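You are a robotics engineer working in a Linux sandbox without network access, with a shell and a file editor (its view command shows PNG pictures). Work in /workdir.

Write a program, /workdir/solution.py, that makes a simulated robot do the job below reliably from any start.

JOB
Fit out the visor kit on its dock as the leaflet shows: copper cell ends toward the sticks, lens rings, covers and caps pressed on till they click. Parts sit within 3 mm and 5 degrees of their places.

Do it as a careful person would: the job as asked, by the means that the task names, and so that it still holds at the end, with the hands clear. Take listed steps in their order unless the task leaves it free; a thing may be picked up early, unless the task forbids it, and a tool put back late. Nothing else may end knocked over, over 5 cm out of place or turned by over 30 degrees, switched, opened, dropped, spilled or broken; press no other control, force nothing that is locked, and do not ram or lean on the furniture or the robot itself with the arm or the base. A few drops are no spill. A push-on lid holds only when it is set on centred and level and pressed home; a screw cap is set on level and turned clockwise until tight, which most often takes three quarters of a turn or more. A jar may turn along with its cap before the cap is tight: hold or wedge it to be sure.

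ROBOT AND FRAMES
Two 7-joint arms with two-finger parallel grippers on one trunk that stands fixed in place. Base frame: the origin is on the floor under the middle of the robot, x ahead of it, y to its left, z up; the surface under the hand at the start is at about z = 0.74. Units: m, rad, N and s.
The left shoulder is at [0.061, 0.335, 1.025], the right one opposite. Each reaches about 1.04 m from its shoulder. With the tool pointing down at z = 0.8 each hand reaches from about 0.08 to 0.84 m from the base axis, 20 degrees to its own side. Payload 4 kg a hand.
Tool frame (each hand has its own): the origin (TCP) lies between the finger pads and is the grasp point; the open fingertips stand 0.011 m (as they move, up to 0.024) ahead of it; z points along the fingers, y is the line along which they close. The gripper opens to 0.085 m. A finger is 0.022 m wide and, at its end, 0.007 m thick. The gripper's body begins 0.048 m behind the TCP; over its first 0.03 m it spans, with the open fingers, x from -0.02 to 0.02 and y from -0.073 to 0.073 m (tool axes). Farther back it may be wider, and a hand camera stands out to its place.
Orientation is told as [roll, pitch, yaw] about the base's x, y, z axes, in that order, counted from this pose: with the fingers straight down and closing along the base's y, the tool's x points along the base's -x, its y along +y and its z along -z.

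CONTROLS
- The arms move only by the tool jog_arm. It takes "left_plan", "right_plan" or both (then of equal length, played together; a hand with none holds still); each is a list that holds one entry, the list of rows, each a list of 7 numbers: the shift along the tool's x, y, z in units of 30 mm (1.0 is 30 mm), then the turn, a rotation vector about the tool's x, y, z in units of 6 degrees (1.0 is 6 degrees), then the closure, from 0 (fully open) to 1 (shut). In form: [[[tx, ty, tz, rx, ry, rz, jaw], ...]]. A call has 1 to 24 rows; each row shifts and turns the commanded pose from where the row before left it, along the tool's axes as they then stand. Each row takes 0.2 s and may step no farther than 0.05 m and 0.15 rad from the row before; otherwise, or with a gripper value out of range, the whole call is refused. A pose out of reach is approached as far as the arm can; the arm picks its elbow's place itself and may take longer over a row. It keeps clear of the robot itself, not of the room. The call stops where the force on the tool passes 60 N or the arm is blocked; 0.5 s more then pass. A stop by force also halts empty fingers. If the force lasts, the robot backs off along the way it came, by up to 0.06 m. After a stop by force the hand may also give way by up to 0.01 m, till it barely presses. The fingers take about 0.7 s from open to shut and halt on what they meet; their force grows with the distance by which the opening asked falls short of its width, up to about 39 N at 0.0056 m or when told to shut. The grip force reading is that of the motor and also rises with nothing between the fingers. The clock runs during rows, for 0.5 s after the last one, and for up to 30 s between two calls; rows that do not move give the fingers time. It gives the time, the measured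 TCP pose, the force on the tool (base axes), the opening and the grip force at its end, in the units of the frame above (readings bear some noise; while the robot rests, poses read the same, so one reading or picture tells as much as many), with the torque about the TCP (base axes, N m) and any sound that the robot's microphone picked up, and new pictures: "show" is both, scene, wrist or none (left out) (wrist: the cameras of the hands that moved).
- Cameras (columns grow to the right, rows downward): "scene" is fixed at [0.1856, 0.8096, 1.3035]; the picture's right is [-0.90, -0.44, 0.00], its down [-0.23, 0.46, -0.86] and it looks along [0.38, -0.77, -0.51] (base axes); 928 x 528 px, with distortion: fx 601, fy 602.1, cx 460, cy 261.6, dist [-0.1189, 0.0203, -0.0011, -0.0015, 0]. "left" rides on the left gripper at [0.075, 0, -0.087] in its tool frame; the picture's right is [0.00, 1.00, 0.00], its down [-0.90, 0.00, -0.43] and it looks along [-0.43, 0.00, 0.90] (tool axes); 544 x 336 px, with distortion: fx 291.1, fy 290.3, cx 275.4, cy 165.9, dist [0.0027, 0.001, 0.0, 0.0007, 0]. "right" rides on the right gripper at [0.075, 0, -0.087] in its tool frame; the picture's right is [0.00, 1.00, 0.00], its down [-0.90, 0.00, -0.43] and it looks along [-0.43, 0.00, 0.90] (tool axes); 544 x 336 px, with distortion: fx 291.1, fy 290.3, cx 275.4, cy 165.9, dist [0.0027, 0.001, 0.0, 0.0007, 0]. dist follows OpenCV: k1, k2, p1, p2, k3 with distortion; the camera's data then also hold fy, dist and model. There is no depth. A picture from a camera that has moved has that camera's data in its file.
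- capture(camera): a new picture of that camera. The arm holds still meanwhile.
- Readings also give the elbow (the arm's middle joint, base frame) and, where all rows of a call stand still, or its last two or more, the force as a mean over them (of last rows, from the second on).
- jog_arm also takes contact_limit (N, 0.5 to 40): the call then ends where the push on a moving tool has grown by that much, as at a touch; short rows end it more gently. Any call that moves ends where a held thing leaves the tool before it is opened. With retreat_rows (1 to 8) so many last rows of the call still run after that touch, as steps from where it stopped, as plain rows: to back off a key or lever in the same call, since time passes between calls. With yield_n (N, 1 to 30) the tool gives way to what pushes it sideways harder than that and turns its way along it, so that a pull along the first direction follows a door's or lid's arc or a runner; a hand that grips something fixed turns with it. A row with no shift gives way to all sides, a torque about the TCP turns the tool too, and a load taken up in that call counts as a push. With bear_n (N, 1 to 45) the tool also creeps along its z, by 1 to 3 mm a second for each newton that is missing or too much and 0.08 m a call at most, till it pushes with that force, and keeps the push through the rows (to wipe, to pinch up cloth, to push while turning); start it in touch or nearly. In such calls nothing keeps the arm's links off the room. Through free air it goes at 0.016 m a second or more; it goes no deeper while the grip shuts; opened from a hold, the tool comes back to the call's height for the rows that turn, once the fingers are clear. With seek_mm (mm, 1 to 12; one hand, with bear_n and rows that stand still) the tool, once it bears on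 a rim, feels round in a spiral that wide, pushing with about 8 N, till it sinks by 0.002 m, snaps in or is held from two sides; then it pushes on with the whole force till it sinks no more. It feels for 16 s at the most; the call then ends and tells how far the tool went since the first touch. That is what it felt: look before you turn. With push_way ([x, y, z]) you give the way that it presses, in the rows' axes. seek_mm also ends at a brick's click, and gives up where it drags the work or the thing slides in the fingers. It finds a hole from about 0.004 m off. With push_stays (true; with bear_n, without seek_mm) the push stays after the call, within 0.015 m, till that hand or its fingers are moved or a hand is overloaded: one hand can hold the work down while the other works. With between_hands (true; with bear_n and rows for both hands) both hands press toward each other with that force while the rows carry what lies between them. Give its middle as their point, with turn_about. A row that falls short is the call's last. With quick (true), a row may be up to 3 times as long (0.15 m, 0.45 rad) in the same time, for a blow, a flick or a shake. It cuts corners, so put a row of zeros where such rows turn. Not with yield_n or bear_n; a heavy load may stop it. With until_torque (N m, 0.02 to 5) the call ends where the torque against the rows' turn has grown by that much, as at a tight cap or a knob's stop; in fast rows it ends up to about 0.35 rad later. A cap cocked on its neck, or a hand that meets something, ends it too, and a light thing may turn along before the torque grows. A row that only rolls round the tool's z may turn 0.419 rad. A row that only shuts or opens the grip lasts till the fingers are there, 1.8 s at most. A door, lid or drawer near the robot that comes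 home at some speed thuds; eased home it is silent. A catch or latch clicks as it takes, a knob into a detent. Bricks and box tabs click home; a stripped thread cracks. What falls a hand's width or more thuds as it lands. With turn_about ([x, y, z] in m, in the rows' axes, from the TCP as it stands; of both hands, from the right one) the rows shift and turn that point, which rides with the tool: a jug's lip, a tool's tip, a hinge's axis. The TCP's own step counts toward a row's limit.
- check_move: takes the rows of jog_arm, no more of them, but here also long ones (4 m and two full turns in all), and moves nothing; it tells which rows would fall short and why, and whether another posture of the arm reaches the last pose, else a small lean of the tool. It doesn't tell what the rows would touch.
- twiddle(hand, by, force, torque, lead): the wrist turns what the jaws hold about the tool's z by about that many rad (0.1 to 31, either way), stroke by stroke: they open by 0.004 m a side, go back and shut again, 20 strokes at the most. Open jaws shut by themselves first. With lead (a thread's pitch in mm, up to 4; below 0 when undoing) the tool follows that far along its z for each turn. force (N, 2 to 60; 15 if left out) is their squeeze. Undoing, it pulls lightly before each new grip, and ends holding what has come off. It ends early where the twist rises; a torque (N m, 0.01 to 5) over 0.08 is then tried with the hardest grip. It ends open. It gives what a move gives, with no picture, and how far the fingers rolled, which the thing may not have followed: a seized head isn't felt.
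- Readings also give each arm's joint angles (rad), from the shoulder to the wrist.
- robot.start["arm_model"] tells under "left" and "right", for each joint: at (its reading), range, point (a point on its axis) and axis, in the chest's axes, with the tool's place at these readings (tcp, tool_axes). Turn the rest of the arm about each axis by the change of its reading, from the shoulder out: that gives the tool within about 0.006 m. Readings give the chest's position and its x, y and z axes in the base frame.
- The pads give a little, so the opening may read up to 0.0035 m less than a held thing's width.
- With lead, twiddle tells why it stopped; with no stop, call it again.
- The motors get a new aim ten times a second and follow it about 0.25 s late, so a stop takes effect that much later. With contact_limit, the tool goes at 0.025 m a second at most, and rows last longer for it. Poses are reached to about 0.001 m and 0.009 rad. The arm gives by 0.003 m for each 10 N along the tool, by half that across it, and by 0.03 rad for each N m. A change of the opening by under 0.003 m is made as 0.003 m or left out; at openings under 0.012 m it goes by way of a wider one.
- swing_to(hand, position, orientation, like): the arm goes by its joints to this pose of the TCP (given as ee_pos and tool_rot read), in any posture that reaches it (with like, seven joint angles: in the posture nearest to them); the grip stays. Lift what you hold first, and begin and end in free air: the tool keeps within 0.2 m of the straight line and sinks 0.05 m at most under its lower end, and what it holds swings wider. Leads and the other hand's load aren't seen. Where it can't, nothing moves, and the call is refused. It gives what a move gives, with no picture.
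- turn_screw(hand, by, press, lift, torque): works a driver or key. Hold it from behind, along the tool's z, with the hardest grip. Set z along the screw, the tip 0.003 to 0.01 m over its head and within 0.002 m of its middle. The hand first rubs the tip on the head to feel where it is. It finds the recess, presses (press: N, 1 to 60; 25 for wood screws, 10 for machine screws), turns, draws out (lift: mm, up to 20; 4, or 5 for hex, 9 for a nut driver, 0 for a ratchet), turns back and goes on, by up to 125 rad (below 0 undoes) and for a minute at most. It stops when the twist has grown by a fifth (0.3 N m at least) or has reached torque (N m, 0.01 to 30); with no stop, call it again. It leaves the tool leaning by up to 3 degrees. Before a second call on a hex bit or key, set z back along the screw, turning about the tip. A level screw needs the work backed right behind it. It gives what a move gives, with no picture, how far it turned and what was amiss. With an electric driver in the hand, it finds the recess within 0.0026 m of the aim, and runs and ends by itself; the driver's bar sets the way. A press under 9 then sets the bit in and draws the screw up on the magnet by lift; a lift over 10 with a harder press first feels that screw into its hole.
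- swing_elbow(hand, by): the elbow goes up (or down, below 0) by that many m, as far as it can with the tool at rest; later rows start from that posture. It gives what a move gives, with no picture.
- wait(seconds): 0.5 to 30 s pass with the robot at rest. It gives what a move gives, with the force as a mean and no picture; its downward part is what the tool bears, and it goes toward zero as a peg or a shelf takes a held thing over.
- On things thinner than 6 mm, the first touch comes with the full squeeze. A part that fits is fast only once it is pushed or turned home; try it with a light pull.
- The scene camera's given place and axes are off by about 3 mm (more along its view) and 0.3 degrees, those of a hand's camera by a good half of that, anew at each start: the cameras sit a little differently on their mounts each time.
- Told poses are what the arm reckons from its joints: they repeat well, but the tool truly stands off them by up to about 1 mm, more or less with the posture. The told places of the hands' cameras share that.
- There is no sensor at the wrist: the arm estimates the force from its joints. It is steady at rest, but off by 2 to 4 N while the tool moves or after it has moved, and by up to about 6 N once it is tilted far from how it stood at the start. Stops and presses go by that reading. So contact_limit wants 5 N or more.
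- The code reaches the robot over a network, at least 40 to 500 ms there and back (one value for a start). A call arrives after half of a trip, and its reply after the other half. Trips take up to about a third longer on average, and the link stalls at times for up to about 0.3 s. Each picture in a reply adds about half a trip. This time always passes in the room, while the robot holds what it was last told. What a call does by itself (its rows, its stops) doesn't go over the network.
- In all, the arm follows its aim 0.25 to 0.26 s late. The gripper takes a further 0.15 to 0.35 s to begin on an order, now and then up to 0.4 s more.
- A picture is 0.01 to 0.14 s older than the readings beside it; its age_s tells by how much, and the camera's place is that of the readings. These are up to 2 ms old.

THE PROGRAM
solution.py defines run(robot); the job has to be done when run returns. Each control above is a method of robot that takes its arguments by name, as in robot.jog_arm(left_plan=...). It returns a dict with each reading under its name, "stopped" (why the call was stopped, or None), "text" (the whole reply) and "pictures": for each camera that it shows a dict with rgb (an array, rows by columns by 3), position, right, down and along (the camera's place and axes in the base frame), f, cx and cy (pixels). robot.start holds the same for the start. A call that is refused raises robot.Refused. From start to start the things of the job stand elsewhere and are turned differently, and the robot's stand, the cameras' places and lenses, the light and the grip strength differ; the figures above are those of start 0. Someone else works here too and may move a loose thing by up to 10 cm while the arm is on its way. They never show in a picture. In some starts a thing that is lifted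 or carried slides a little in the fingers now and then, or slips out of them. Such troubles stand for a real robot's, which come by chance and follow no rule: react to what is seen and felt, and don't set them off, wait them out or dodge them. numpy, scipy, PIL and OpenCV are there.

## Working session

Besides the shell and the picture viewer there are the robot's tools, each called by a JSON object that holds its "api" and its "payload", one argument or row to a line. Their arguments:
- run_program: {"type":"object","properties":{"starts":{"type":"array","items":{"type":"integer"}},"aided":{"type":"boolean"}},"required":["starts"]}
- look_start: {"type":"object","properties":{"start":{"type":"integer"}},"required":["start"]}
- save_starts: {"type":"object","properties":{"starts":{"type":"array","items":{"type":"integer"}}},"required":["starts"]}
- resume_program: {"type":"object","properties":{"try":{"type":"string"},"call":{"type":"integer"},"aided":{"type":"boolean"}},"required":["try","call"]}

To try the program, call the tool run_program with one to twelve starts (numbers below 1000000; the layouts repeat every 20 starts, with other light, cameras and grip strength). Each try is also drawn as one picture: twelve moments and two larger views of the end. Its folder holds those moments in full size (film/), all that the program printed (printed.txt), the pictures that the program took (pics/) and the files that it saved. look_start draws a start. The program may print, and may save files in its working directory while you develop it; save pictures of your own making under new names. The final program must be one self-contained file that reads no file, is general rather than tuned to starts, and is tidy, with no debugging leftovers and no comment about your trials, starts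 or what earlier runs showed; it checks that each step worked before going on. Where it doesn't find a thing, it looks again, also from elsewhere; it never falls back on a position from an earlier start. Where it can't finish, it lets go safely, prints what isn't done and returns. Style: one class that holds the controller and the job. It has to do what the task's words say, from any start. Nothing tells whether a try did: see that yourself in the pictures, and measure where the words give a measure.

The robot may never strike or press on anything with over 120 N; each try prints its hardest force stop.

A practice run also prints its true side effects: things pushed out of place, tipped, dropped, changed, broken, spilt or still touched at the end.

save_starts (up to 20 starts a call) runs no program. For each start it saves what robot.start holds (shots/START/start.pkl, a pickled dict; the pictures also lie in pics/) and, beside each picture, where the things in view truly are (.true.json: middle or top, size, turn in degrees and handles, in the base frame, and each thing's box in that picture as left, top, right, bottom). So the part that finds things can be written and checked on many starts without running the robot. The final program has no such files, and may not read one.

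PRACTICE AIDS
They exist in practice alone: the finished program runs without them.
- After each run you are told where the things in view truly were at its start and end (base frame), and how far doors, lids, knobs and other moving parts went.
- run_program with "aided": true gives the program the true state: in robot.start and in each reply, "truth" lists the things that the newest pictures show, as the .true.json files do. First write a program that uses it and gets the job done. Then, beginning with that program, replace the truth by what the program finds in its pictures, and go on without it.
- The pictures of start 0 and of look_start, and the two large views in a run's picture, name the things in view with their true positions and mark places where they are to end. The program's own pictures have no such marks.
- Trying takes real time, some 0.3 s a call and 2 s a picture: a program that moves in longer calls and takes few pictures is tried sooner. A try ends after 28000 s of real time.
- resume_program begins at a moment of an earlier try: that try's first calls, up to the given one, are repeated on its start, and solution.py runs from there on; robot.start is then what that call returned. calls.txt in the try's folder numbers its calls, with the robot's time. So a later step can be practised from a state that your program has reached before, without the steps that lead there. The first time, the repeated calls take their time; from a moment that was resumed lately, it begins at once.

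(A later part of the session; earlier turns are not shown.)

```bash
cd /workdir && cat src/e_find.py; sed -n 1,270p src/f_job.py
```

```text
@lru_cache(maxsize=None)
def top_view(name, attitude):
    """A thing as it shows from above in an attitude: its points with their colours, and its outline."""
    model, axes = new_thing(name).model, turn(np.radians(attitude))
    half = np.abs(axes) @ model.half
    step = max(1.5 * MM, half[:2].max() / 36)
    x, y = (np.arange(-np.ceil(h / step) - 1, np.ceil(h / step) + 2) * step for h in half[:2])
    grid = np.stack(np.meshgrid(x, y, np.linspace(half[2], -half[2], 60), indexing="ij"), axis=-1)
    inside = model_distance(model, grid @ axes + model.middle) < 0
    covered = inside.any(axis=-1)
    tops = np.take_along_axis(grid, inside.argmax(axis=-1)[..., None, None], axis=2)[:, :, 0]
    touched = prism_distances(model.prisms, tops[covered] @ axes + model.middle) < 1.2 * MM
    labels = np.array([name.split()[0] if colour == "tint" else colour for colour in model.colours])
    colours = labels[len(labels) - 1 - touched[:, ::-1].argmax(axis=1)]
    blurred = cv2.GaussianBlur(covered.astype(np.float32), (0, 0), 1, borderType=cv2.BORDER_CONSTANT)
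    rim = covered & (cv2.erode(covered.astype(np.uint8), None) == 0)
    outward = unit(-np.stack(np.gradient(blurred), axis=-1)[rim])
    return Record(lying=frame(UP * half[2], axes) @ frame(-model.middle), size=half[:2].max(),
                  points=tops[covered] + UP * half[2], colours=colours, height=np.median(tops[covered, 2]) + half[2],
                  rim=tops[rim, :2] + outward * step / 2, outward=outward)


def likeness(shades, colour):
    middle, leeway = np.array(COLOURS[colour], np.float32)
    return 1 / (1 + (((shades - middle) / leeway) ** 2).sum(axis=-1) ** 2)


def floor_height(things, points):
    """The height of the highest level surface under each point."""
    height = np.full(points.shape[:-1], TABLE_TOP)
    for thing in (thing for thing in things if thing.pose[2, 2] > 0.9):
        local = (points[..., :2] - thing.pose[:2, 3]) @ thing.pose[:2, :2]
        near = (np.abs(local) < thing.model.half[:2]).all(axis=-1)
        top = np.full(near.sum(), -1.0)
        for prism, inside in zip(thing.model.body, side_distances(thing.model.body, local[near]).T < 0):
            top[inside & (prism[7] >= top)] = prism[7] if prism[0] == SOLID else prism[6] if prism[6] > 0 else -1
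        height[near] = np.maximum(height[near], top + local[near] @ thing.pose[2, :2] + thing.pose[2, 3])
    return height


def open_pixels(view):
    """A mask of the picture without its border, the fingers and their load."""
    mask = np.ones(view.image.shape[:2], np.uint8)
    blocks = [carry(view.tool, np.array(list(product(*box.T)))) for box in view.fingers]
    for points in blocks + [carry(load.pose, load.model.edges[:, :3]) for load in view.load]:
        cv2.fillConvexPoly(mask, cv2.convexHull(project(view, points).astype(np.int32)), 0)
    return cv2.erode(mask, np.ones((11, 11)), borderValue=0).astype(np.float32)


def evidence(views, points, colours):
    """Maps over a grid of points: the contrast in four directions, then each colour's likeness."""
    total, weights = np.zeros((4 + len(colours), *points.shape[:2]), np.float32), np.full(points.shape[:2], 1e-3)
    for view in views:
        pixels = project(view, points)
        weight = sample(open_pixels(view), pixels) * unit(view.pose[:3, 3] - points)[..., 2].clip(0) ** 4
        rows, columns = np.nonzero(weight)
        if not len(rows):
            continue
        window = np.s_[rows.min():rows.max() + 1, columns.min():columns.max() + 1]
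        shades = sample(view.shades, pixels[window])
        maps = [np.linalg.norm(np.roll(shades, way, (0, 1)) - np.roll(shades, np.negative(way), (0, 1)), axis=-1)
                for way in ((1, 0), (1, 1), (0, 1), (-1, 1))]
        maps = [np.minimum(contrast / 0.3, 1) for contrast in maps] + [likeness(shades, colour) for colour in colours]
        total[:, *window] += weight[window] * maps
        weights[window] += weight[window]
    return (total / weights).astype(np.float32)


def spaced(rows, count):
    return rows[np.random.default_rng(0).permutation(len(rows))[:count]]


def telling_colours(look):
    """The colours that cover enough of a top view to be seen, with their points and weights."""
    shares = {colour: np.mean(look.colours == colour) for colour in COLOURS}
    weights = {colour: share ** 0.5 for colour, share in shares.items() if share > 0.01}
    return [(colour, look.points[look.colours == colour], weight / sum(weights.values())) for colour, weight in weights.items()]


def table_grid(step):
    return np.stack(np.meshgrid(np.arange(0.2, 1.05, step), np.arange(-0.72, 0.72, step), TABLE_TOP, indexing="ij"), axis=-1)[:, :, 0]


def likely_board(views):
    """The pose in which the board's outline takes in the most wood."""
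    grid, size = table_grid(4 * MM), 2 * MODELS["board"].half[:2] / (4 * MM)
    wood = evidence(views, grid + UP * 9 * MM, ["wood"])[4]
    best = 0, None
    for angle in np.arange(-15, 15, 0.7):
        kernel = np.zeros((221, 221), np.float32)
        cv2.fillConvexPoly(kernel, np.rint(cv2.boxPoints(((110, 110), tuple(size), -angle)) * 16).astype(int), 1, shift=4)
        cover = cv2.filter2D(wood, -1, kernel / kernel.sum(), borderType=cv2.BORDER_CONSTANT)
        if cover.max() > best[0]:
            best = cover.max(), frame(grid.reshape(-1, 3)[cover.argmax()], turn(UP * np.radians(angle - 90)))
    return best


def likely_poses(name, attitude, views, supports, allowed, count):
    """The best matches of a top view on the supports, at points for which allowed holds: (score, pose) each."""
    look = top_view(name, attitude)
    step = np.clip(look.size / 14, 2 * MM, 5 * MM)
    border = int(1.5 * look.size / step) + 2
    grid = table_grid(step)
    grid[..., 2] = floor_height(supports, grid)
    tops = np.dstack([grid[..., :2], cv2.blur(grid[..., 2], (5, 5)) + look.height])
    patches = telling_colours(look)
    maps = np.pad(evidence(views, tops, [colour for colour, _, _ in patches]), ((0, 0), (border,) * 2, (border,) * 2))
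    promising = cv2.blur(maps[4:].max(axis=0), (border, border))[border:-border, border:-border] > 0.02
    rows, columns = np.nonzero(promising & allowed(grid))
    if not len(rows):
        return []
    top, left = rows.min(), columns.min()
    grid = grid[top:rows.max() + 1, left:columns.max() + 1]

    def mean_at(layers, places):
        cells = np.rint(places / step).astype(int) + border + (top, left)
        return sum(maps[k, i:i + grid.shape[0], j:j + grid.shape[1]] for k, (i, j) in zip(layers, cells)) / len(cells)

    is_disc = new_thing(name).kind in ROUND and attitude != ON_SIDE
    samples = 30 + int(look.size / step)
    outward, rim = spaced(look.outward, samples), spaced(look.rim, samples)
    best, yaws = np.zeros(grid.shape[:2]), np.zeros(grid.shape[:2])
    for yaw in [0] if is_disc else np.arange(0, 2 * np.pi, min(1.3 * step / look.size, 0.3)):
        spin = turn(UP * yaw)[:2, :2].T
        ways = np.rint((np.arctan2(outward[:, 1], outward[:, 0]) + yaw) / (np.pi / 4)).astype(int) % 4
        colour = sum(weight * mean_at([4 + k] * samples, spaced(points, samples // 2)[:, :2] @ spin)
                     for k, (_, points, weight) in enumerate(patches))
        score = colour * (0.2 + 0.8 * mean_at(ways, rim @ spin))
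        yaws[score > best] = yaw
        best = np.maximum(best, score)
    best *= allowed(grid)
    peaks = []
    for _ in range(count):
        cell = np.unravel_index(best.argmax(), best.shape)
        peaks.append((best[cell], frame(grid[cell], turn(UP * yaws[cell])) @ look.lying))
        best[np.linalg.norm(grid - grid[cell], axis=-1) < 0.7 * look.size] = 0
    return peaks


def colour_match(thing, pose, views, others):
    """How well the pictures show the thing's colours where the pose puts them."""
    pose = unrolled(thing, pose)
    attitude = max((FLAT, OVER, ON_SIDE, ON_END, (90, 0, 0), (0, -90, 0)), key=lambda way: turn(np.radians(way))[2] @ pose[2, :3])
    look = top_view(thing.name, attitude)
    total = weights = 0.0
    for colour, points, weight in telling_colours(look):
        points = carry(pose @ inverse(look.lying), spaced(points, 40))
        shown = [(view, points[in_sight(view, points + UP * MM, others)]) for view in views]
        found = [likeness(sample(view.shades, project(view, seen)[None])[0], colour) for view, seen in shown if len(seen)]
        if sum(map(len, found)) > 4:
            total, weights = total + weight * np.log(np.concatenate(found).mean() + 0.01), weights + weight
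    return np.exp(total / weights) if weights else 0.0


def settle(part, pose, floor, nudge):
    """The pose in which the part rests at that place, with its weight nudged aside; floor gives heights."""
    for _ in range(3):
        middle, points = middle_of(part, pose), carry(pose, part.model.edges[:, :3])
        faces = ConvexHull(np.c_[points[:, :2] - middle[:2], floor(points) - points[:, 2]]).equations
        faces = faces[faces[:, 2] > 0.6]
        planes = -faces[:, (0, 1, 3)] / faces[:, 2:3]
        along_x, along_y, rise = planes[(planes @ (*nudge, 1)).argmin()]
        pose = shifted(spun(part, pose, [along_y, -along_x, 0]), UP * rise)
    return unrolled(part, pose)


class VisorKit:
    """The controller and the job."""

    def __init__(self, robot):
        self.robot = robot
        self.state = robot.start
        self.mount = {hand: CAMERA_IN_TOOL for hand in HANDS}
        self.bias = {hand: np.zeros(3) for hand in HANDS}
        self.tool = {hand: self.reading(hand) for hand in HANDS}
        self.jaws = {hand: WIDE_OPEN for hand in HANDS}
        self.hold = None
        self.clicks = 0
        self.board = new_thing("board")
        self.room = [new_thing("slab", frame(UP * TABLE_TOP))]
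        self.dock = new_thing("dock")
        self.parts = [new_thing(name) for name, host, places, *_ in STEPS
                      for _ in range(len(places) * (2 if host == "wand" else 1))]
        self.seats = [Record(name=name, host=host, poses=seated_poses(name.split()[-1], place), depth=depth * MM,
                             clicks=clicks, part=None, done=False)
                      for name, kind, places, depth, clicks in STEPS
                      for host in [self.dock, *self.parts] if host.kind == kind for place in places]

    # Moving

    def reading(self, hand):
        axes = Rotation.from_euler("xyz", self.state[f"{hand}_tool_rot"]).as_matrix() @ POINTING_DOWN
        return frame(np.array(self.state[f"{hand}_ee_pos"]) - self.bias[hand], axes)

    def call(self, hand, control, /, **arguments):
        self.state = control(**arguments)
        self.tool[hand] = self.reading(hand)
        self.clicks += any(word in str(self.state.get("heard")) for word in ("snap", "click"))
        return self.state["stopped"]

    def follow(self, hand, poses, **options):
        """Moves the tool through the poses; returns why it stopped early, or None."""
        closure = 1 - self.jaws[hand] / WIDE_OPEN
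        steps = [inverse(a) @ b for a, b in zip([self.tool[hand], *poses], poses)]
        rows = [np.r_[step[:3, 3] / 0.03, turn_vector(step) / np.radians(6), closure].round(5).tolist() for step in steps]
        for first in range(0, len(rows), 24):
            stopped = self.call(hand, self.robot.jog_arm, **{f"{hand}_plan": [rows[first:first + 24]]}, **options)
            if stopped or "out of reach" in self.state["text"]:
                return stopped or "out of reach"
        return None

    def line(self, hand, goal, stride=0.04, **options):
        return self.follow(hand, between(self.tool[hand], goal, stride=stride), **options)

    def set_jaws(self, hand, opening):
        self.jaws[hand] = min(opening, WIDE_OPEN)
        self.follow(hand, [self.tool[hand]])

    def obstacles(self, hand, but=None):
        other = next(name for name in HANDS if name != hand)
        idle = new_thing("hand", self.tool[other] @ frame(axes=turn([np.pi, 0, 0])))
        return [idle, *self.room, *self.things(but)]

    def things(self, *but):
        """Everything on the table whose place is known."""
        absent = [*but, self.hold and self.hold.part]
        return [thing for thing in (self.board, self.dock, *self.parts)
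                if thing.pose is not None and not any(thing is other for other in absent)]

    def headroom(self, hand, poses):
        """The least room that the hand and its load have at the poses."""
        points, margins = hand_points(round(self.hold.width if self.hold else self.jaws[hand], 3))
        if self.hold:
            load = carry(self.hold.pose, self.hold.part.model.edges[::5, :3])
            points, margins = np.vstack([points, load]), np.r_[margins, np.zeros(len(load))]
        swept = np.vstack([carry(pose, points) for pose in poses])
        return (distance_to(self.obstacles(hand), swept) - np.tile(margins, len(poses))).min()

    def crossing(self, hand, stops):
        """The poses of a way through the stops, or None if the arm can't follow it."""
        angles = [arm_angles(hand, stop) for stop in stops]
        if any(each is None for each in angles):
            return None
        poses = [stops[0]]
        for start, end, a, b in zip(stops, stops[1:], angles, angles[1:]):
            poses += between(start, end, HANDS[hand] * (b[6] - a[6]), 0.03)
        return poses if all(arm_angles(hand, pose) is not None for pose in poses) else None

    def travel(self, hand, goal):
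        """Goes up, across and down to the goal, no higher than the things on the way require."""
        start = self.tool[hand]
        shoulder = np.array([0.06, 0.33 * HANDS[hand], 0])
        for room, pull, height in product((0.014, 0.006), (0, 0.15, 0.3), np.arange(0, 0.2, 0.02)):
            level = min(start[2, 3], goal[2, 3]) + height
            ends = [shifted(pose, UP * max(level - pose[2, 3], 0)) for pose in (start, goal)]
            inner = [shifted(pose, (shoulder - pose[:3, 3]) * (1, 1, 0) * pull) for pose in ends] if pull else []
            across = self.crossing(hand, [ends[0], *inner, ends[1]])
            if across and self.headroom(hand, across) > room:
                rise = between(start, ends[0]) + ends[:1] if level > start[2, 3] + MM else []
                sink = ends[1:] + between(ends[1], goal) if level > goal[2, 3] + MM else []
                stopped = self.follow(hand, rise + across[1:] + sink)
                if stopped:
                    raise RuntimeError(f"the {hand} hand was stopped on its way: {stopped}")
                return
        raise RuntimeError(f"the {hand} hand has no free way")

    def rest_pose(self, hand):
        return frame((0.38, 0.36 * HANDS[hand], 0.98), turn(UP * np.pi) @ POINTING_DOWN)

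    def swing(self, hand, goal):
        """Goes by the joints to the posture with the elbow up."""
        orientation = Rotation.from_matrix(goal[:3, :3] @ POINTING_DOWN).as_euler("xyz")
        self.call(hand, self.robot.swing_to, hand=hand, position=goal[:3, 3].tolist(), orientation=orientation.tolist(),
                  like=arm_angles(hand, goal).tolist())

    def park(self, hand):
        rest = self.rest_pose(hand)
        if np.linalg.norm(self.tool[hand][:3, 3] - rest[:3, 3]) > 0.01:
            self.travel(hand, rest)

    def make_way(self, hand):
        self.park(next(name for name in HANDS if name != hand))

    # Looking

    def look(self, hand):
        picture = self.robot.capture(camera=hand)["pictures"][hand]
        view = make_view(picture, self.state[f"{hand}_opening"], self.mount[hand])
        self.bias[hand] += (self.reading(hand)[:3, 3] - view.tool[:3, 3]) / 2
        self.tool[hand] = view.tool
        return view

    def calibrate(self, hand, views):
        """Finds how the camera sits on the hand from where the open fingers show."""
        model = Record(**vars(MODELS["jaws"]))
        model.edges = model.edges[model.edges[:, 1] < 0.022]
        view = Record(**vars(views[0]))
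        view.image, view.pose, view.fingers = np.mean([each.image for each in views], axis=0), CAMERA_IN_TOOL, None
        jaws = frame(axes=turn([-np.pi / 2, 0, 0]))
        spread = (0.002,) * 3 + (0.003,) * 3
        pose, share = max((fit_pose(model, shifted(jaws, np.array(guess) * MM), [view], spread, (8, 6, 4, 3, 2, 1.5), prior=jaws)
                           for guess in product((-3, 0, 3), repeat=3)), key=lambda fit: fit[1])
        self.note("calibrated", hand, (pose[:3, 3] / MM), share)  #DEV
        if share > 0.5:
            self.mount[hand] = jaws @ inverse(pose) @ CAMERA_IN_TOOL
            for each in views:
                each.pose = each.tool @ self.mount[hand]

    def sweep(self, hand):
        """Pictures of this hand's half of the table."""
        self.make_way(hand)
        self.set_jaws(hand, WIDE_OPEN)
        axes = turn([0, -0.4, 0]) @ turn(UP * np.pi) @ POINTING_DOWN
        inner, outer = (0.1, 0.36) if hand == "left" else (-0.09, -0.31)
        views = []
        for x, y in ((0.52, inner), (0.72, inner), (0.72, outer), (0.52, outer)):
            self.travel(hand, frame(np.array([x, y, 1.1]) - axes @ CAMERA_IN_TOOL[:3, 3], axes))
            views.append(self.look(hand))
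        return views

    def furnish(self):
        """Adds the leaflet behind the board and the wall on its right to what the hands keep off."""
        self.room += [new_thing("leaflet", self.board.pose @ frame((0, 0.162, 0), turn([-0.47, 0, 0]))),
                      new_thing("slab", self.board.pose @ frame((0.605, 0, 0), turn([0, -np.pi / 2, 0])))]

    def move_to_pose(self, thing, pose):
        """Notes a thing's new pose; what is seated on it goes along."""
        for part in self.parts:
            if part.seat and part.seat.host is thing and part.pose is not None:
                self.move_to_pose(part, pose @ inverse(thing.pose) @ part.pose)
        thing.pose = pose

    def support(self, points):
        """The height of the board or the table under each point."""
        local = np.abs(carry(inverse(self.board.pose), points))
        on_board = (local[..., :2] < self.board.model.half[:2]).all(axis=-1)
        return self.board.pose[2, 3] + self.board.model.prisms[0, 7] * on_board

    def resting_poses(self, thing, pose):
        """The ways in which a thing could rest at that place on board and table, the nearest first."""
        poses = []
        for nudge in np.array([(1, 1), (1, -1), (-1, 1), (-1, -1)]) * max(thing.model.half.max() / 12, 2 * MM):
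            rest = settle(thing, pose, self.support, nudge)
            if all(np.linalg.norm((rest - other)[2, :3]) > 0.02 for other in poses):
                poses.append(rest)
        return sorted(poses, key=lambda rest: np.linalg.norm((rest - pose)[2, :3]))

    def refine(self, thing, guess, views, reach):
        """Fits a thing as resting on board and table, or freely if that explains the pictures far better."""
        others, reaches = self.things(thing), np.geomspace(reach, 1.5, 6)

        def fit_resting(pose):
            for stage in np.split(reaches, 3):
                pose, share = fit_pose(thing.model, self.resting_poses(thing, pose)[0], views, LEVEL, stage, others)
            return pose, share

        free, free_share = fit_pose(thing.model, guess, views, LOOSE, reaches, others)
        starts = self.resting_poses(thing, guess) + self.resting_poses(thing, free)[:1]
        pose, share = max(map(fit_resting, starts), key=lambda fit: fit[1])
        raised = middle_of(thing, free)[2] - middle_of(thing, starts[-1])[2]
        self.note("   refine", thing.name, free_share, share, np.degrees(np.linalg.norm(pose[2, :3] - free[2, :3])), (middle_of(thing, free) - middle_of(thing, pose)) / MM)  #DEV
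        if raised > -1.5 * MM and free_share > share + 0.15:
            pose, share = free, free_share - 0.1
        return unrolled(thing, pose), share

    def is_vacant(self, points):
        """Whether a part could lie at the points: on the table, in front of the leaflet."""
        local = carry(inverse(self.board.pose), points)
        along, ahead = np.abs(local[..., 0]), local[..., 1]
        return (along < 0.57) & (ahead > -0.36) & ((ahead < 0.165) | (along > 0.32))

    def judge(self, thing, guess, views):
        """Fits a thing from a guess; returns how well the result explains the pictures, and the pose."""
        middle, others = middle_of(thing, guess), self.things(thing)
        near = [view for view in views if in_sight(view, carry(guess, thing.model.edges[::9, :3]), []).mean() > 0.2]
        if not near:
            return 0, guess
        pixel = min(np.linalg.norm(view.pose[:3, 3] - middle) / view.focal[0] for view in near)
        pose, share = self.refine(thing, guess, near, np.clip(4 * MM / pixel, 4, 9))
        score = share * colour_match(thing, pose, near, others) ** 0.7
        if distance_to([other for other in others if other.name == thing.name], middle_of(thing, pose)[None])[0] < 6 * MM:
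            score = 0
        self.note("  cand", thing.name, share, score, middle_of(thing, pose) / MM, pose[2, :3])  #DEV
        return score, pose

    def search(self, thing, views, attitudes, on_things=False):
        """The best place of a thing in the pictures, as (score, pose)."""
        others = [other for other in self.things(thing) if other is not self.board]
        supports = [self.board, *(others if on_things else [])]

        def allowed(points):
            room = distance_to(others, points.reshape(-1, 3) + UP * 0.007, 0.004).reshape(points.shape[:2])
            return self.is_vacant(points) & (room > 0.003)

        peaks = [peak for attitude in attitudes for peak in likely_poses(thing.name, attitude, views, supports, allowed, 4)]
        peaks.sort(key=lambda peak: -peak[0])
        best = 0, None
        for coarse, guess in peaks[:7]:
            if coarse < max(0.15, 0.7 * peaks[0][0] * (best[0] > 0.5)):
                break
            self.note(" peak", coarse)  #DEV
            best = max(best, self.judge(thing, guess, views), key=lambda fit: fit[0])
        return self.polish(thing, best, views)

    def polish(self, thing, best, views):
        """Tries a match turned end for end and, if it is a middling one, shifted a little."""
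        score, pose = best
        if score > 0.15 and thing.kind in ("dock", "visor", "pad"):
            best = max(best, self.judge(thing, spun(thing, pose, pose[:3, 2] * np.pi), views), key=lambda fit: fit[0])
        score, pose = best
        step = np.clip(thing.model.half.max() / 20, 3 * MM, 8 * MM)
        for shift in np.array([(1, 0, 0), (-1, 0, 0), (0, 1, 0), (0, -1, 0)]) if 0.15 < score < 0.55 else ():
            best = max(best, self.judge(thing, shifted(pose, shift * step), views), key=lambda fit: fit[0])
        return self.polish(thing, best, views) if best[0] > score + 0.05 else best

    def find_all(self, views):
        share, pose = likely_board(views)
        self.board.pose, edges = fit_pose(self.board.model, pose, views, (0.005, 0.005, 0.0002, 1e-4, 1e-4, 0.02))
        self.note("FOUND", "board", share, edges, (self.board.pose - pose)[:3, 3] / MM)  #DEV
        for thing in [self.dock, *sorted(self.parts, key=lambda part: (part.kind == "cover", -part.model.half.max()))]:
            score, thing.pose = self.search(thing, views, USUAL.get(thing.kind, [FLAT]))
            self.note("FOUND", thing.name, score)  #DEV
        self.furnish()

    def lookout(self, hand, tool, height):
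        """Two poses to look from: one off to the side, then one straight over the tool pose."""
        for lift in np.arange(height, 0.2, 0.015):
            over = shifted(tool, UP * lift)
            if self.headroom(hand, [over]) > 0.016:
                break
        inward = unit((np.array([0.06, 0.33 * HANDS[hand], 0]) - over[:3, 3]) * (1, 1, 0))
        sides = sorted((tool[:3, 1], -tool[:3, 1]), key=lambda side: -side @ inward)
        for lift, side in product((0.03, 0.06, 0.09), (*sides, inward)):
            aside = shifted(over, UP * lift + side * (1, 1, 0) * 0.055)
```

```bash
cd /workdir && sed -n 270,570p src/f_job.py; cat src/z_aided.py src/z_debug.py
```

```text
            aside = shifted(over, UP * lift + side * (1, 1, 0) * 0.055)
            if arm_angles(hand, aside) is not None and self.headroom(hand, [aside]) > 0.016:
                return [aside, over]
        return [over]

    def view_from(self, hand, poses):
        views = []
        for pose in poses:
            self.travel(hand, pose)
            views.append(self.look(hand))
        return views

    def refit_host(self, host, views):
        pose, share = fit_pose(host.model, host.pose, views, (0.002, 0.002, 0.001, 0.01, 0.01, 0.02),
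                               (6, 4, 3, 2, 1.5, 1.5), self.in_the_way(host, views[-1]))
        self.note("host", host.name, (middle_of(host, pose) - middle_of(host)) / MM, np.degrees(turn_vector(pose @ inverse(host.pose))), share)  #DEV
        self.move_to_pose(host, pose)
        return share

    def in_the_way(self, host, view):
        return self.things(host)

    def check_hold(self, hand, view):
        """Measures how the part sits between the fingers."""
        hold = self.hold
        near = Record(**vars(view))
        near.pose, near.tool, near.load = self.mount[hand], np.eye(4), []
        spread = (0.002, 0.0003, 0.0006, 0.01, 0.02, 0.02)
        pose, share = fit_pose(hold.part.model, hold.pose, [near], spread, (8, 6, 4, 3, 2, 1.5, 1.5))
        self.note("hold", (middle_of(hold.part, pose) - middle_of(hold.part, hold.pose)) / MM, np.degrees(turn_vector(pose @ inverse(hold.pose))), share)  #DEV
        hold.pose = pose
        view.load = [Record(model=hold.part.model, pose=view.tool @ pose)]

    # Planning

    def effort(self, hand, tool, opening, obstacles):
        """How awkward it is to have the fingers there; infinite if they can't be."""
        lean = tilt_of(-tool[:3, 2])
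        angles = [arm_angles(hand, shifted(tool, UP * lift)) for lift in (0, 0.12)]
        if lean > 1.05 or angles[0] is None or angles[1] is None:
            return np.inf
        points, margins = hand_points(round(min(opening, WIDE_OPEN), 3))
        points = carry(tool, points)
        room = (distance_to(obstacles, points, 0.012) - margins).min()
        if room < 0.7 * MM:
            return np.inf
        side_room = (distance_to(obstacles, points + UP * 4 * MM, 0.012) - margins).min()
        strain = max(abs(angles[0][6]) - 2.3, 0) + 2 * max(0.5 - angles[1][3], 0)
        return 1.5 * lean + 0.2 * lean * np.sign(-tool[2, 0]) + strain + max(5 * MM - side_room, 0) / (2.5 * MM) + max(1.5 * MM - room, 0) / MM

    def plan(self, part, goals, hands=tuple(HANDS)):
        """The best hand and grip to bring the part to one of goals(grip), which yields (dislike, pose, seat)."""
        best, known = None, {}

        def effort(hand, tool, opening, obstacles):
            key = hand, opening, (tool.round(4) + 0.0).tobytes()
            if key not in known:
                known[key] = self.effort(hand, tool, opening, obstacles)
            return known[key]

        grips = sorted(grips_on(part), key=lambda grip: grip[0] + 3 * tilt_of(-(part.pose @ grip[1])[:3, 2]))
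        for hand in hands:
            idle = next(name for name in HANDS if name != hand)
            parked = new_thing("hand", self.rest_pose(idle) @ frame(axes=turn([np.pi, 0, 0])))
            around = [parked, *self.room, *self.things(part)]
            for dislike, grip, width in grips:
                tool = part.pose @ grip
                cost = dislike + 0.15 * np.linalg.norm(turn_vector(inverse(self.tool[hand]) @ tool))
                if best and cost + 1.3 * tilt_of(-tool[:3, 2]) >= best.cost:
                    continue
                pick, gap = min((effort(hand, tool, width + gap, [part, *around]) + extra, gap)
                                for gap, extra in ((0.014, 0), (0.008, 0.3), (0.005, 0.9)))
                if pick == np.inf:
                    continue
                for extra, goal, seat in goals(grip):
                    total = cost + pick + extra
                    end = goal @ grip
                    if best and total + 1.3 * tilt_of(-end[:3, 2]) >= best.cost:
                        continue
                    if part.kind == "cell" and seat:
                        end = shifted(end, UP * 0.01)
                    total += effort(hand, end, width + 0.006, around)
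                    if total < (best.cost if best else np.inf):
                        best = Record(cost=total, hand=hand, grip=grip, width=width, gap=gap, goal=goal, seat=seat)
        return best

    def seat_goals(self, seats):
        goals = [(0, seat.host.pose @ pose, seat) for seat in seats for pose in seat.poses]
        return lambda grip: goals

    def free_spots(self, part):
        """Level places near the robot with room for the part and the fingers, best first."""
        radius = np.linalg.norm(part.model.half[:2] if is_upright(part) else part.model.half)
        ring = outline(1, 1, 1, 0.3)[0]
        spots = []
        for x, y in product(np.arange(0.33 + radius, 0.8, 0.02), np.arange(-0.36, 0.37, 0.03)):
            floors = {self.support(np.r_[(x, y) + out * (radius + 0.012), 0]) for out in ring}
            floor = max(floors)
            around = np.vstack([np.insert((x, y) + ring * r, 2, floor + 0.007, axis=1)
                                for r in np.linspace(0, radius + 0.03, 6)])
            if len(floors) == 1 and distance_to(self.things(part), around).min() > 0.006:
                spots.append(np.array([x, y, floor]))
        spots.sort(key=lambda spot: np.hypot(spot[0] - 0.42, spot[1]) + 0.3 * np.linalg.norm(spot - middle_of(part)))
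        chosen = []
        for spot in spots:
            if all(np.linalg.norm(spot - other) > 0.06 for other in chosen):
                chosen.append(spot)
        return chosen[:8]

    def spot_goals(self, part, spot):
        """Poses of the part set down at a spot: level, and a quarter turn nearer to upright if it isn't."""
        rest = (inverse(resting_frame(part, part.pose)) @ part.pose)[:3, :3]
        up = rest @ own_up(part.kind)

        def goals(grip):
            for angle in (0,) if up[2] > 0.5 else (90, -90, *((72, -72) if part.kind == "cap" else ())):
                axes = turn(rest @ grip[:3, 1] * np.radians(angle)) @ rest
                if angle == 0 or (axes @ own_up(part.kind))[2] > up[2] + 0.6:
                    height = -((part.model.edges[:, :3] - part.model.middle) @ axes[2]).min()
                    for yaw in np.arange(12) * np.pi / 6:
                        yield angle % 90 > 0, frame(spot + UP * height, turn(UP * yaw) @ axes) @ frame(-part.model.middle), None
        return goals

    def next_move(self, part, seats, hands=tuple(HANDS)):
        """A plan straight to a seat if there is a good one, else by way of a free spot."""
        direct = self.plan(part, self.seat_goals(seats), hands) if is_upright(part) else None
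        best, least = direct, direct.cost if direct else np.inf
        for spot in self.free_spots(part) if least > 3.5 else ():
            plan = self.plan(part, self.spot_goals(part, spot), hands)
            if plan:
                there, part.pose = part.pose, plan.goal
                onward = self.plan(part, self.seat_goals(seats)) if is_upright(part) and is_upright(Record(kind=part.kind, pose=there)) else Record(cost=0)
                part.pose = there
                if onward:
                    return plan if plan.cost + onward.cost + 1 < least else best
        return best

    # Handling

    def pick_up(self, part, seats):
        """Looks at the part from close by and lifts it; returns the plan that it was gripped for."""
        plan = self.next_move(part, seats)
        for _ in range(4):
            if plan is None:
                raise RuntimeError(f"no grip on the {part.name}")
            hand, aimed = plan.hand, part.pose @ plan.grip
            self.note("plan", part.name, hand, plan.cost, plan.gap, bool(plan.seat), np.degrees(tilt_of(-aimed[:3, 2])))  #DEV
            self.make_way(hand)
            if self.jaws[hand] < WIDE_OPEN:
                self.set_jaws(hand, WIDE_OPEN)
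            views = self.view_from(hand, self.lookout(hand, aimed, 0.05 + part.model.half.max() / 2))
            self.relocate(part, views)
            plan = self.next_move(part, seats)
            if plan and plan.hand == hand:
                change = inverse(aimed) @ part.pose @ plan.grip
                if np.linalg.norm(change[:3, 3]) < 0.03 and np.linalg.norm(turn_vector(change)) < 0.6:
                    break
        tool = part.pose @ plan.grip
        up = unit(UP - tool[:3, 1] * tool[2, 1])
        self.set_jaws(hand, plan.width + plan.gap)
        self.line(hand, shifted(tool, up * 0.04))
        stopped = self.line(hand, tool, stride=0.005, contact_limit=8)
        if stopped:
            self.line(hand, shifted(self.tool[hand], up * 0.05))
            raise RuntimeError(f"the fingers met something at the {part.name}")
        self.set_jaws(hand, 0)
        opening = self.state[f"{hand}_opening"]
        self.note("gripped", opening, self.state[f"{hand}_contact_force"], (self.tool[hand][:3, 3] - tool[:3, 3]) / MM)  #DEV
        if not -0.004 < opening - plan.width < 0.002:
            self.set_jaws(hand, plan.width + plan.gap)
            self.line(hand, shifted(self.tool[hand], up * 0.05))
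            raise RuntimeError(f"the fingers missed the {part.name}")
        self.hold = Record(hand=hand, part=part, pose=inverse(plan.grip), width=plan.width)
        self.line(hand, shifted(self.tool[hand], up * 0.025), stride=0.01)
        return plan

    def let_go(self, hand, up):
        hold = self.hold
        hold.part.pose = unrolled(hold.part, self.tool[hand] @ hold.pose)
        self.hold = None
        self.set_jaws(hand, hold.width + 0.006)
        self.line(hand, shifted(self.tool[hand], up * 0.045), stride=0.015)

    def set_down(self, plan):
        hand = plan.hand
        tool = plan.goal @ plan.grip
        self.view_from(hand, self.lookout(hand, tool, 0.02)[-1:])
        self.line(hand, shifted(tool, -UP * 2 * MM), stride=0.004, contact_limit=6)
        self.let_go(hand, UP)

    def bear(self, hand, up, force, **options):
        """Pushes against the direction up with a force in N."""
        way = (-up @ self.tool[hand][:3, :3]).round(4).tolist()
        self.follow(hand, [self.tool[hand]] * 9, bear_n=force, push_way=way, **options)

    def ease_off(self, hand, up):
        self.bear(hand, up, 6)
        self.line(hand, shifted(self.tool[hand], up * 3 * MM))

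    def press(self, hand, seat, tool):
        """Presses the seated part home with the fingertips."""
        part, up = seat.part, seat.host.pose[:3, 2]
        opening = 0.034 if part.kind == "ring" else 0.0
        goal = seat.host.pose @ seat.poses[0]
        top = middle_of(part, goal) + up * abs(own_up(part.kind) @ part.model.half)
        lean = np.arcsin(abs(tool[:3, 0] @ up))
        pinch = top + up * (6 * np.sin(lean) + 6 * np.cos(lean) + 5) * MM
        tool = frame(pinch - tool[:3, 2] * (fingertip(opening) - 0.011), tool)
        self.line(hand, shifted(tool, up * 0.03))
        self.set_jaws(hand, opening)
        self.line(hand, shifted(tool, up * 0.012))
        self.line(hand, tool, stride=0.003, contact_limit=8)
        self.report(hand, tool, "ftouch")  #DEV
        clicks = self.clicks
        for force in (10, 20, 30, 40) if part.kind == "cell" else (25, 35, 45):
            self.bear(hand, up, force)
            self.report(hand, tool, f"fpress{force}")  #DEV
            if self.clicks > clicks:
                break
        self.ease_off(hand, up)
        self.line(hand, shifted(self.tool[hand], up * 0.04))

    def insert(self, plan):
        hand, seat, hold = plan.hand, plan.seat, self.hold
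        part = hold.part
        local = inverse(seat.host.pose) @ plan.goal
        views = self.view_from(hand, self.lookout(hand, plan.goal @ plan.grip, seat.depth + 0.03))
        for view in views:
            self.check_hold(hand, view)
        self.refit_host(seat.host, views)
        up = seat.host.pose[:3, 2]
        self.line(hand, shifted(seat.host.pose @ local @ inverse(hold.pose), up * (seat.depth + 0.008)), stride=0.02)
        views.append(self.look(hand))
        self.check_hold(hand, views[-1])
        self.refit_host(seat.host, views)
        tool = seat.host.pose @ local @ inverse(hold.pose)
        self.line(hand, shifted(tool, up * (seat.depth + 0.004)))
        clicks = self.clicks
        self.line(hand, shifted(tool, -up * 0.002), stride=0.002, contact_limit=8)
        self.report(hand, tool, "touch")  #DEV
        for force in (12, 22, 32) if seat.clicks else (8,):
            if self.clicks == clicks:
                self.bear(hand, up, force)
                self.report(hand, tool, f"press{force}")  #DEV
        self.ease_off(hand, up)
        self.report(hand, tool, "eased")  #DEV
        self.let_go(hand, up)
        part.pose = seat.host.pose @ local
        part.seat, seat.part = seat, part
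        if part.kind == "cell" or seat.clicks and self.clicks == clicks:
            self.press(hand, seat, tool)
        self.set_jaws(hand, WIDE_OPEN)
        views = self.view_from(hand, self.lookout(hand, tool, 0.06)[::-1])
        self.refit_host(seat.host, views)
        pose, share = fit_pose(part.model, part.pose, views, (0.003,) * 3 + (0.1,) * 3, things=self.things(part))
        shift, angle = seat_error(part, pose, seat)
        self.note("seated", part.name, shift / MM, np.degrees(angle), share, self.clicks - clicks)  #DEV
        part.pose = pose
        seat.done = True

    def fit_part(self, name):
        for _ in range(8):
            seats = [seat for seat in self.seats if seat.name == name and not seat.done]
            parts = [part for part in self.parts if part.name == name and not part.seat]
            if not seats:
                return
            try:
                plan = self.pick_up(parts[0], seats)
                if plan.seat:
                    self.insert(plan)
                else:
                    self.set_down(plan)
            except RuntimeError as trouble:
                self.note("TROUBLE", trouble)  #DEV
                if self.hold:
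                    hand = self.hold.hand
                    self.let_go(hand, UP)
                    self.look(hand)

    def run(self):
        for hand in reversed(HANDS):
            self.swing(hand, self.rest_pose(hand))
        views = []
        for hand in HANDS:
            own = self.sweep(hand)
            self.calibrate(hand, own)
            views += own
        self.find_all(views)
        for name, *_ in STEPS:
            self.fit_part(name)
        for hand in HANDS:
            self.park(hand)


def run(robot):
    VisorKit(robot).run()
NAME={'charging dock':'dock','trial visor':'visor','face pad':'pad','control wand':'wand','battery cell':'cell','cell cover':'cover','stick cap':'cap','red lens ring':'red ring','blue lens ring':'blue ring','power pack':'pack','visor kit board':'board'}
def guesses(part,t):
    R=turn([0,0,np.radians(t['yaw'])]);out=[];tl=np.radians(t['tilt'])
    if part.kind=='board': return [frame((*t['centre'][:2],0.74),R)]
    if part.kind=='cell': R=R@turn([-np.pi/2,0,0])
    for a in (np.arange(12)*np.pi/6 if tl>0.01 else [0]):
        out.append(frame(t['centre'],turn(np.array([np.cos(a),np.sin(a),0])*tl)@R)@frame(-part.model.middle))
    return out
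def aided_fit(self,part,t,views):
    part.pose=None
    views=[v for v in views if in_sight(v,np.array([t['centre']],float),[])[0] or part.kind in('dock','board')]
    if part.kind=='board':
        part.pose,sh=fit_pose(part.model,guesses(part,t)[0],views,(.01,.01,.0003,1e-4,1e-4,.05));return
    part.pose,sh=max((self.refine(part,g,views,(5,4,3,2,1.5,1.5)) for g in guesses(part,t)),key=lambda r:r[1])
    self.note('found',part.name,(middle_of(part)-t['centre'])/MM,np.degrees(tilt_of(part.pose[:3,:3]@own_up(part.kind))),t['tilt'],sh)
def find_all(self,views):
    T={(t['name'],tuple(np.round(t['centre'],2))):t for v in views for t in v.truth if t['name'] in NAME}
    T=list(T.values())
    for part in [self.board,self.dock,*self.parts]:
        k=[i for i,t in enumerate(T) if NAME[t['name']]==part.name][0]
        aided_fit(self,part,T.pop(k),views)
    self.furnish()
def relocate(self,part,views):
    ts=[t for t in views[-1].truth if NAME.get(t['name'])==part.name]
    t=min(ts,key=lambda t:np.linalg.norm(t['centre']-middle_of(part)))
    aided_fit(self,part,t,views)
VisorKit.find_all=find_all;VisorKit.relocate=relocate
import pickle,time,traceback,builtins
np.set_printoptions(precision=2,suppress=True,linewidth=250)
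_out=open('notes.txt','w');_log=[]
def _note(self,*a):
    print('%.0f'%self.state['t'],*[round(float(x),4 if abs(x)<0.1 else 2) if isinstance(x,(float,np.floating)) else x for x in a],file=_out,flush=True)
def _report(self,hand,tool,tag):
    st=self.state
    self.note('   ',tag,(self.tool[hand][:3,3]-tool[:3,3])/MM,st[hand+'_contact_force'],st[hand+'_opening'],(st['stopped'] or '')[:60],{k:v for k,v in st.items() if not k.startswith(('left_','right_','chest')) and 'joints' not in k and k not in('text','t','stopped','pictures','truth')})
VisorKit.note=_note;VisorKit.report=_report
class _Spy:
    def __init__(s,r): s.r=r;s.start=r.start;s.Refused=r.Refused;s.n=0;s.last=r.start;s.txt=open('texts.txt','w')
    def __getattr__(s,k):
        def f(**a):
            o=getattr(s.r,k)(**a);s.n+=1;s.last=o
            print('#',s.n,k,{q:(len(v[0]) if q.endswith('plan') else v) for q,v in a.items()},[(h[0],o[h+'_ee_pos'],o[h+'_contact_force'],o[h+'_opening']) for h in HANDS if h+'_plan' in a],'\n'+'\n'.join(l for l in o['text'].split('\n') if not l.startswith(('left','right','chest','truth'))) [:700],file=s.txt,flush=True)
            return o
        return f
_look=VisorKit.look
def _look2(self,hand):
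    v=_look(self,hand);o=self.robot.last;v.truth=o.get('truth');v.n=self.robot.n
    _log.append(dict(n=v.n,t=self.state['t'],hand=hand,pic=o['pictures'][hand],truth=v.truth,opening=self.state[hand+'_opening'],mount=self.mount[hand],hold=self.hold and (self.hold.part.name,self.hold.pose.copy()),things=[(t.name,t.pose.copy()) for t in self.things()]))
    return v
VisorKit.look=_look2
def run(robot):
    t0=time.time();k=VisorKit(_Spy(robot))
    try: k.run()
    except Exception: print(traceback.format_exc()[-150:]);print(traceback.format_exc(),file=_out,flush=True)
    pickle.dump(_log,open('log.pkl','wb'));print('real',round(time.time()-t0),'cpu',round(time.process_time()))
```

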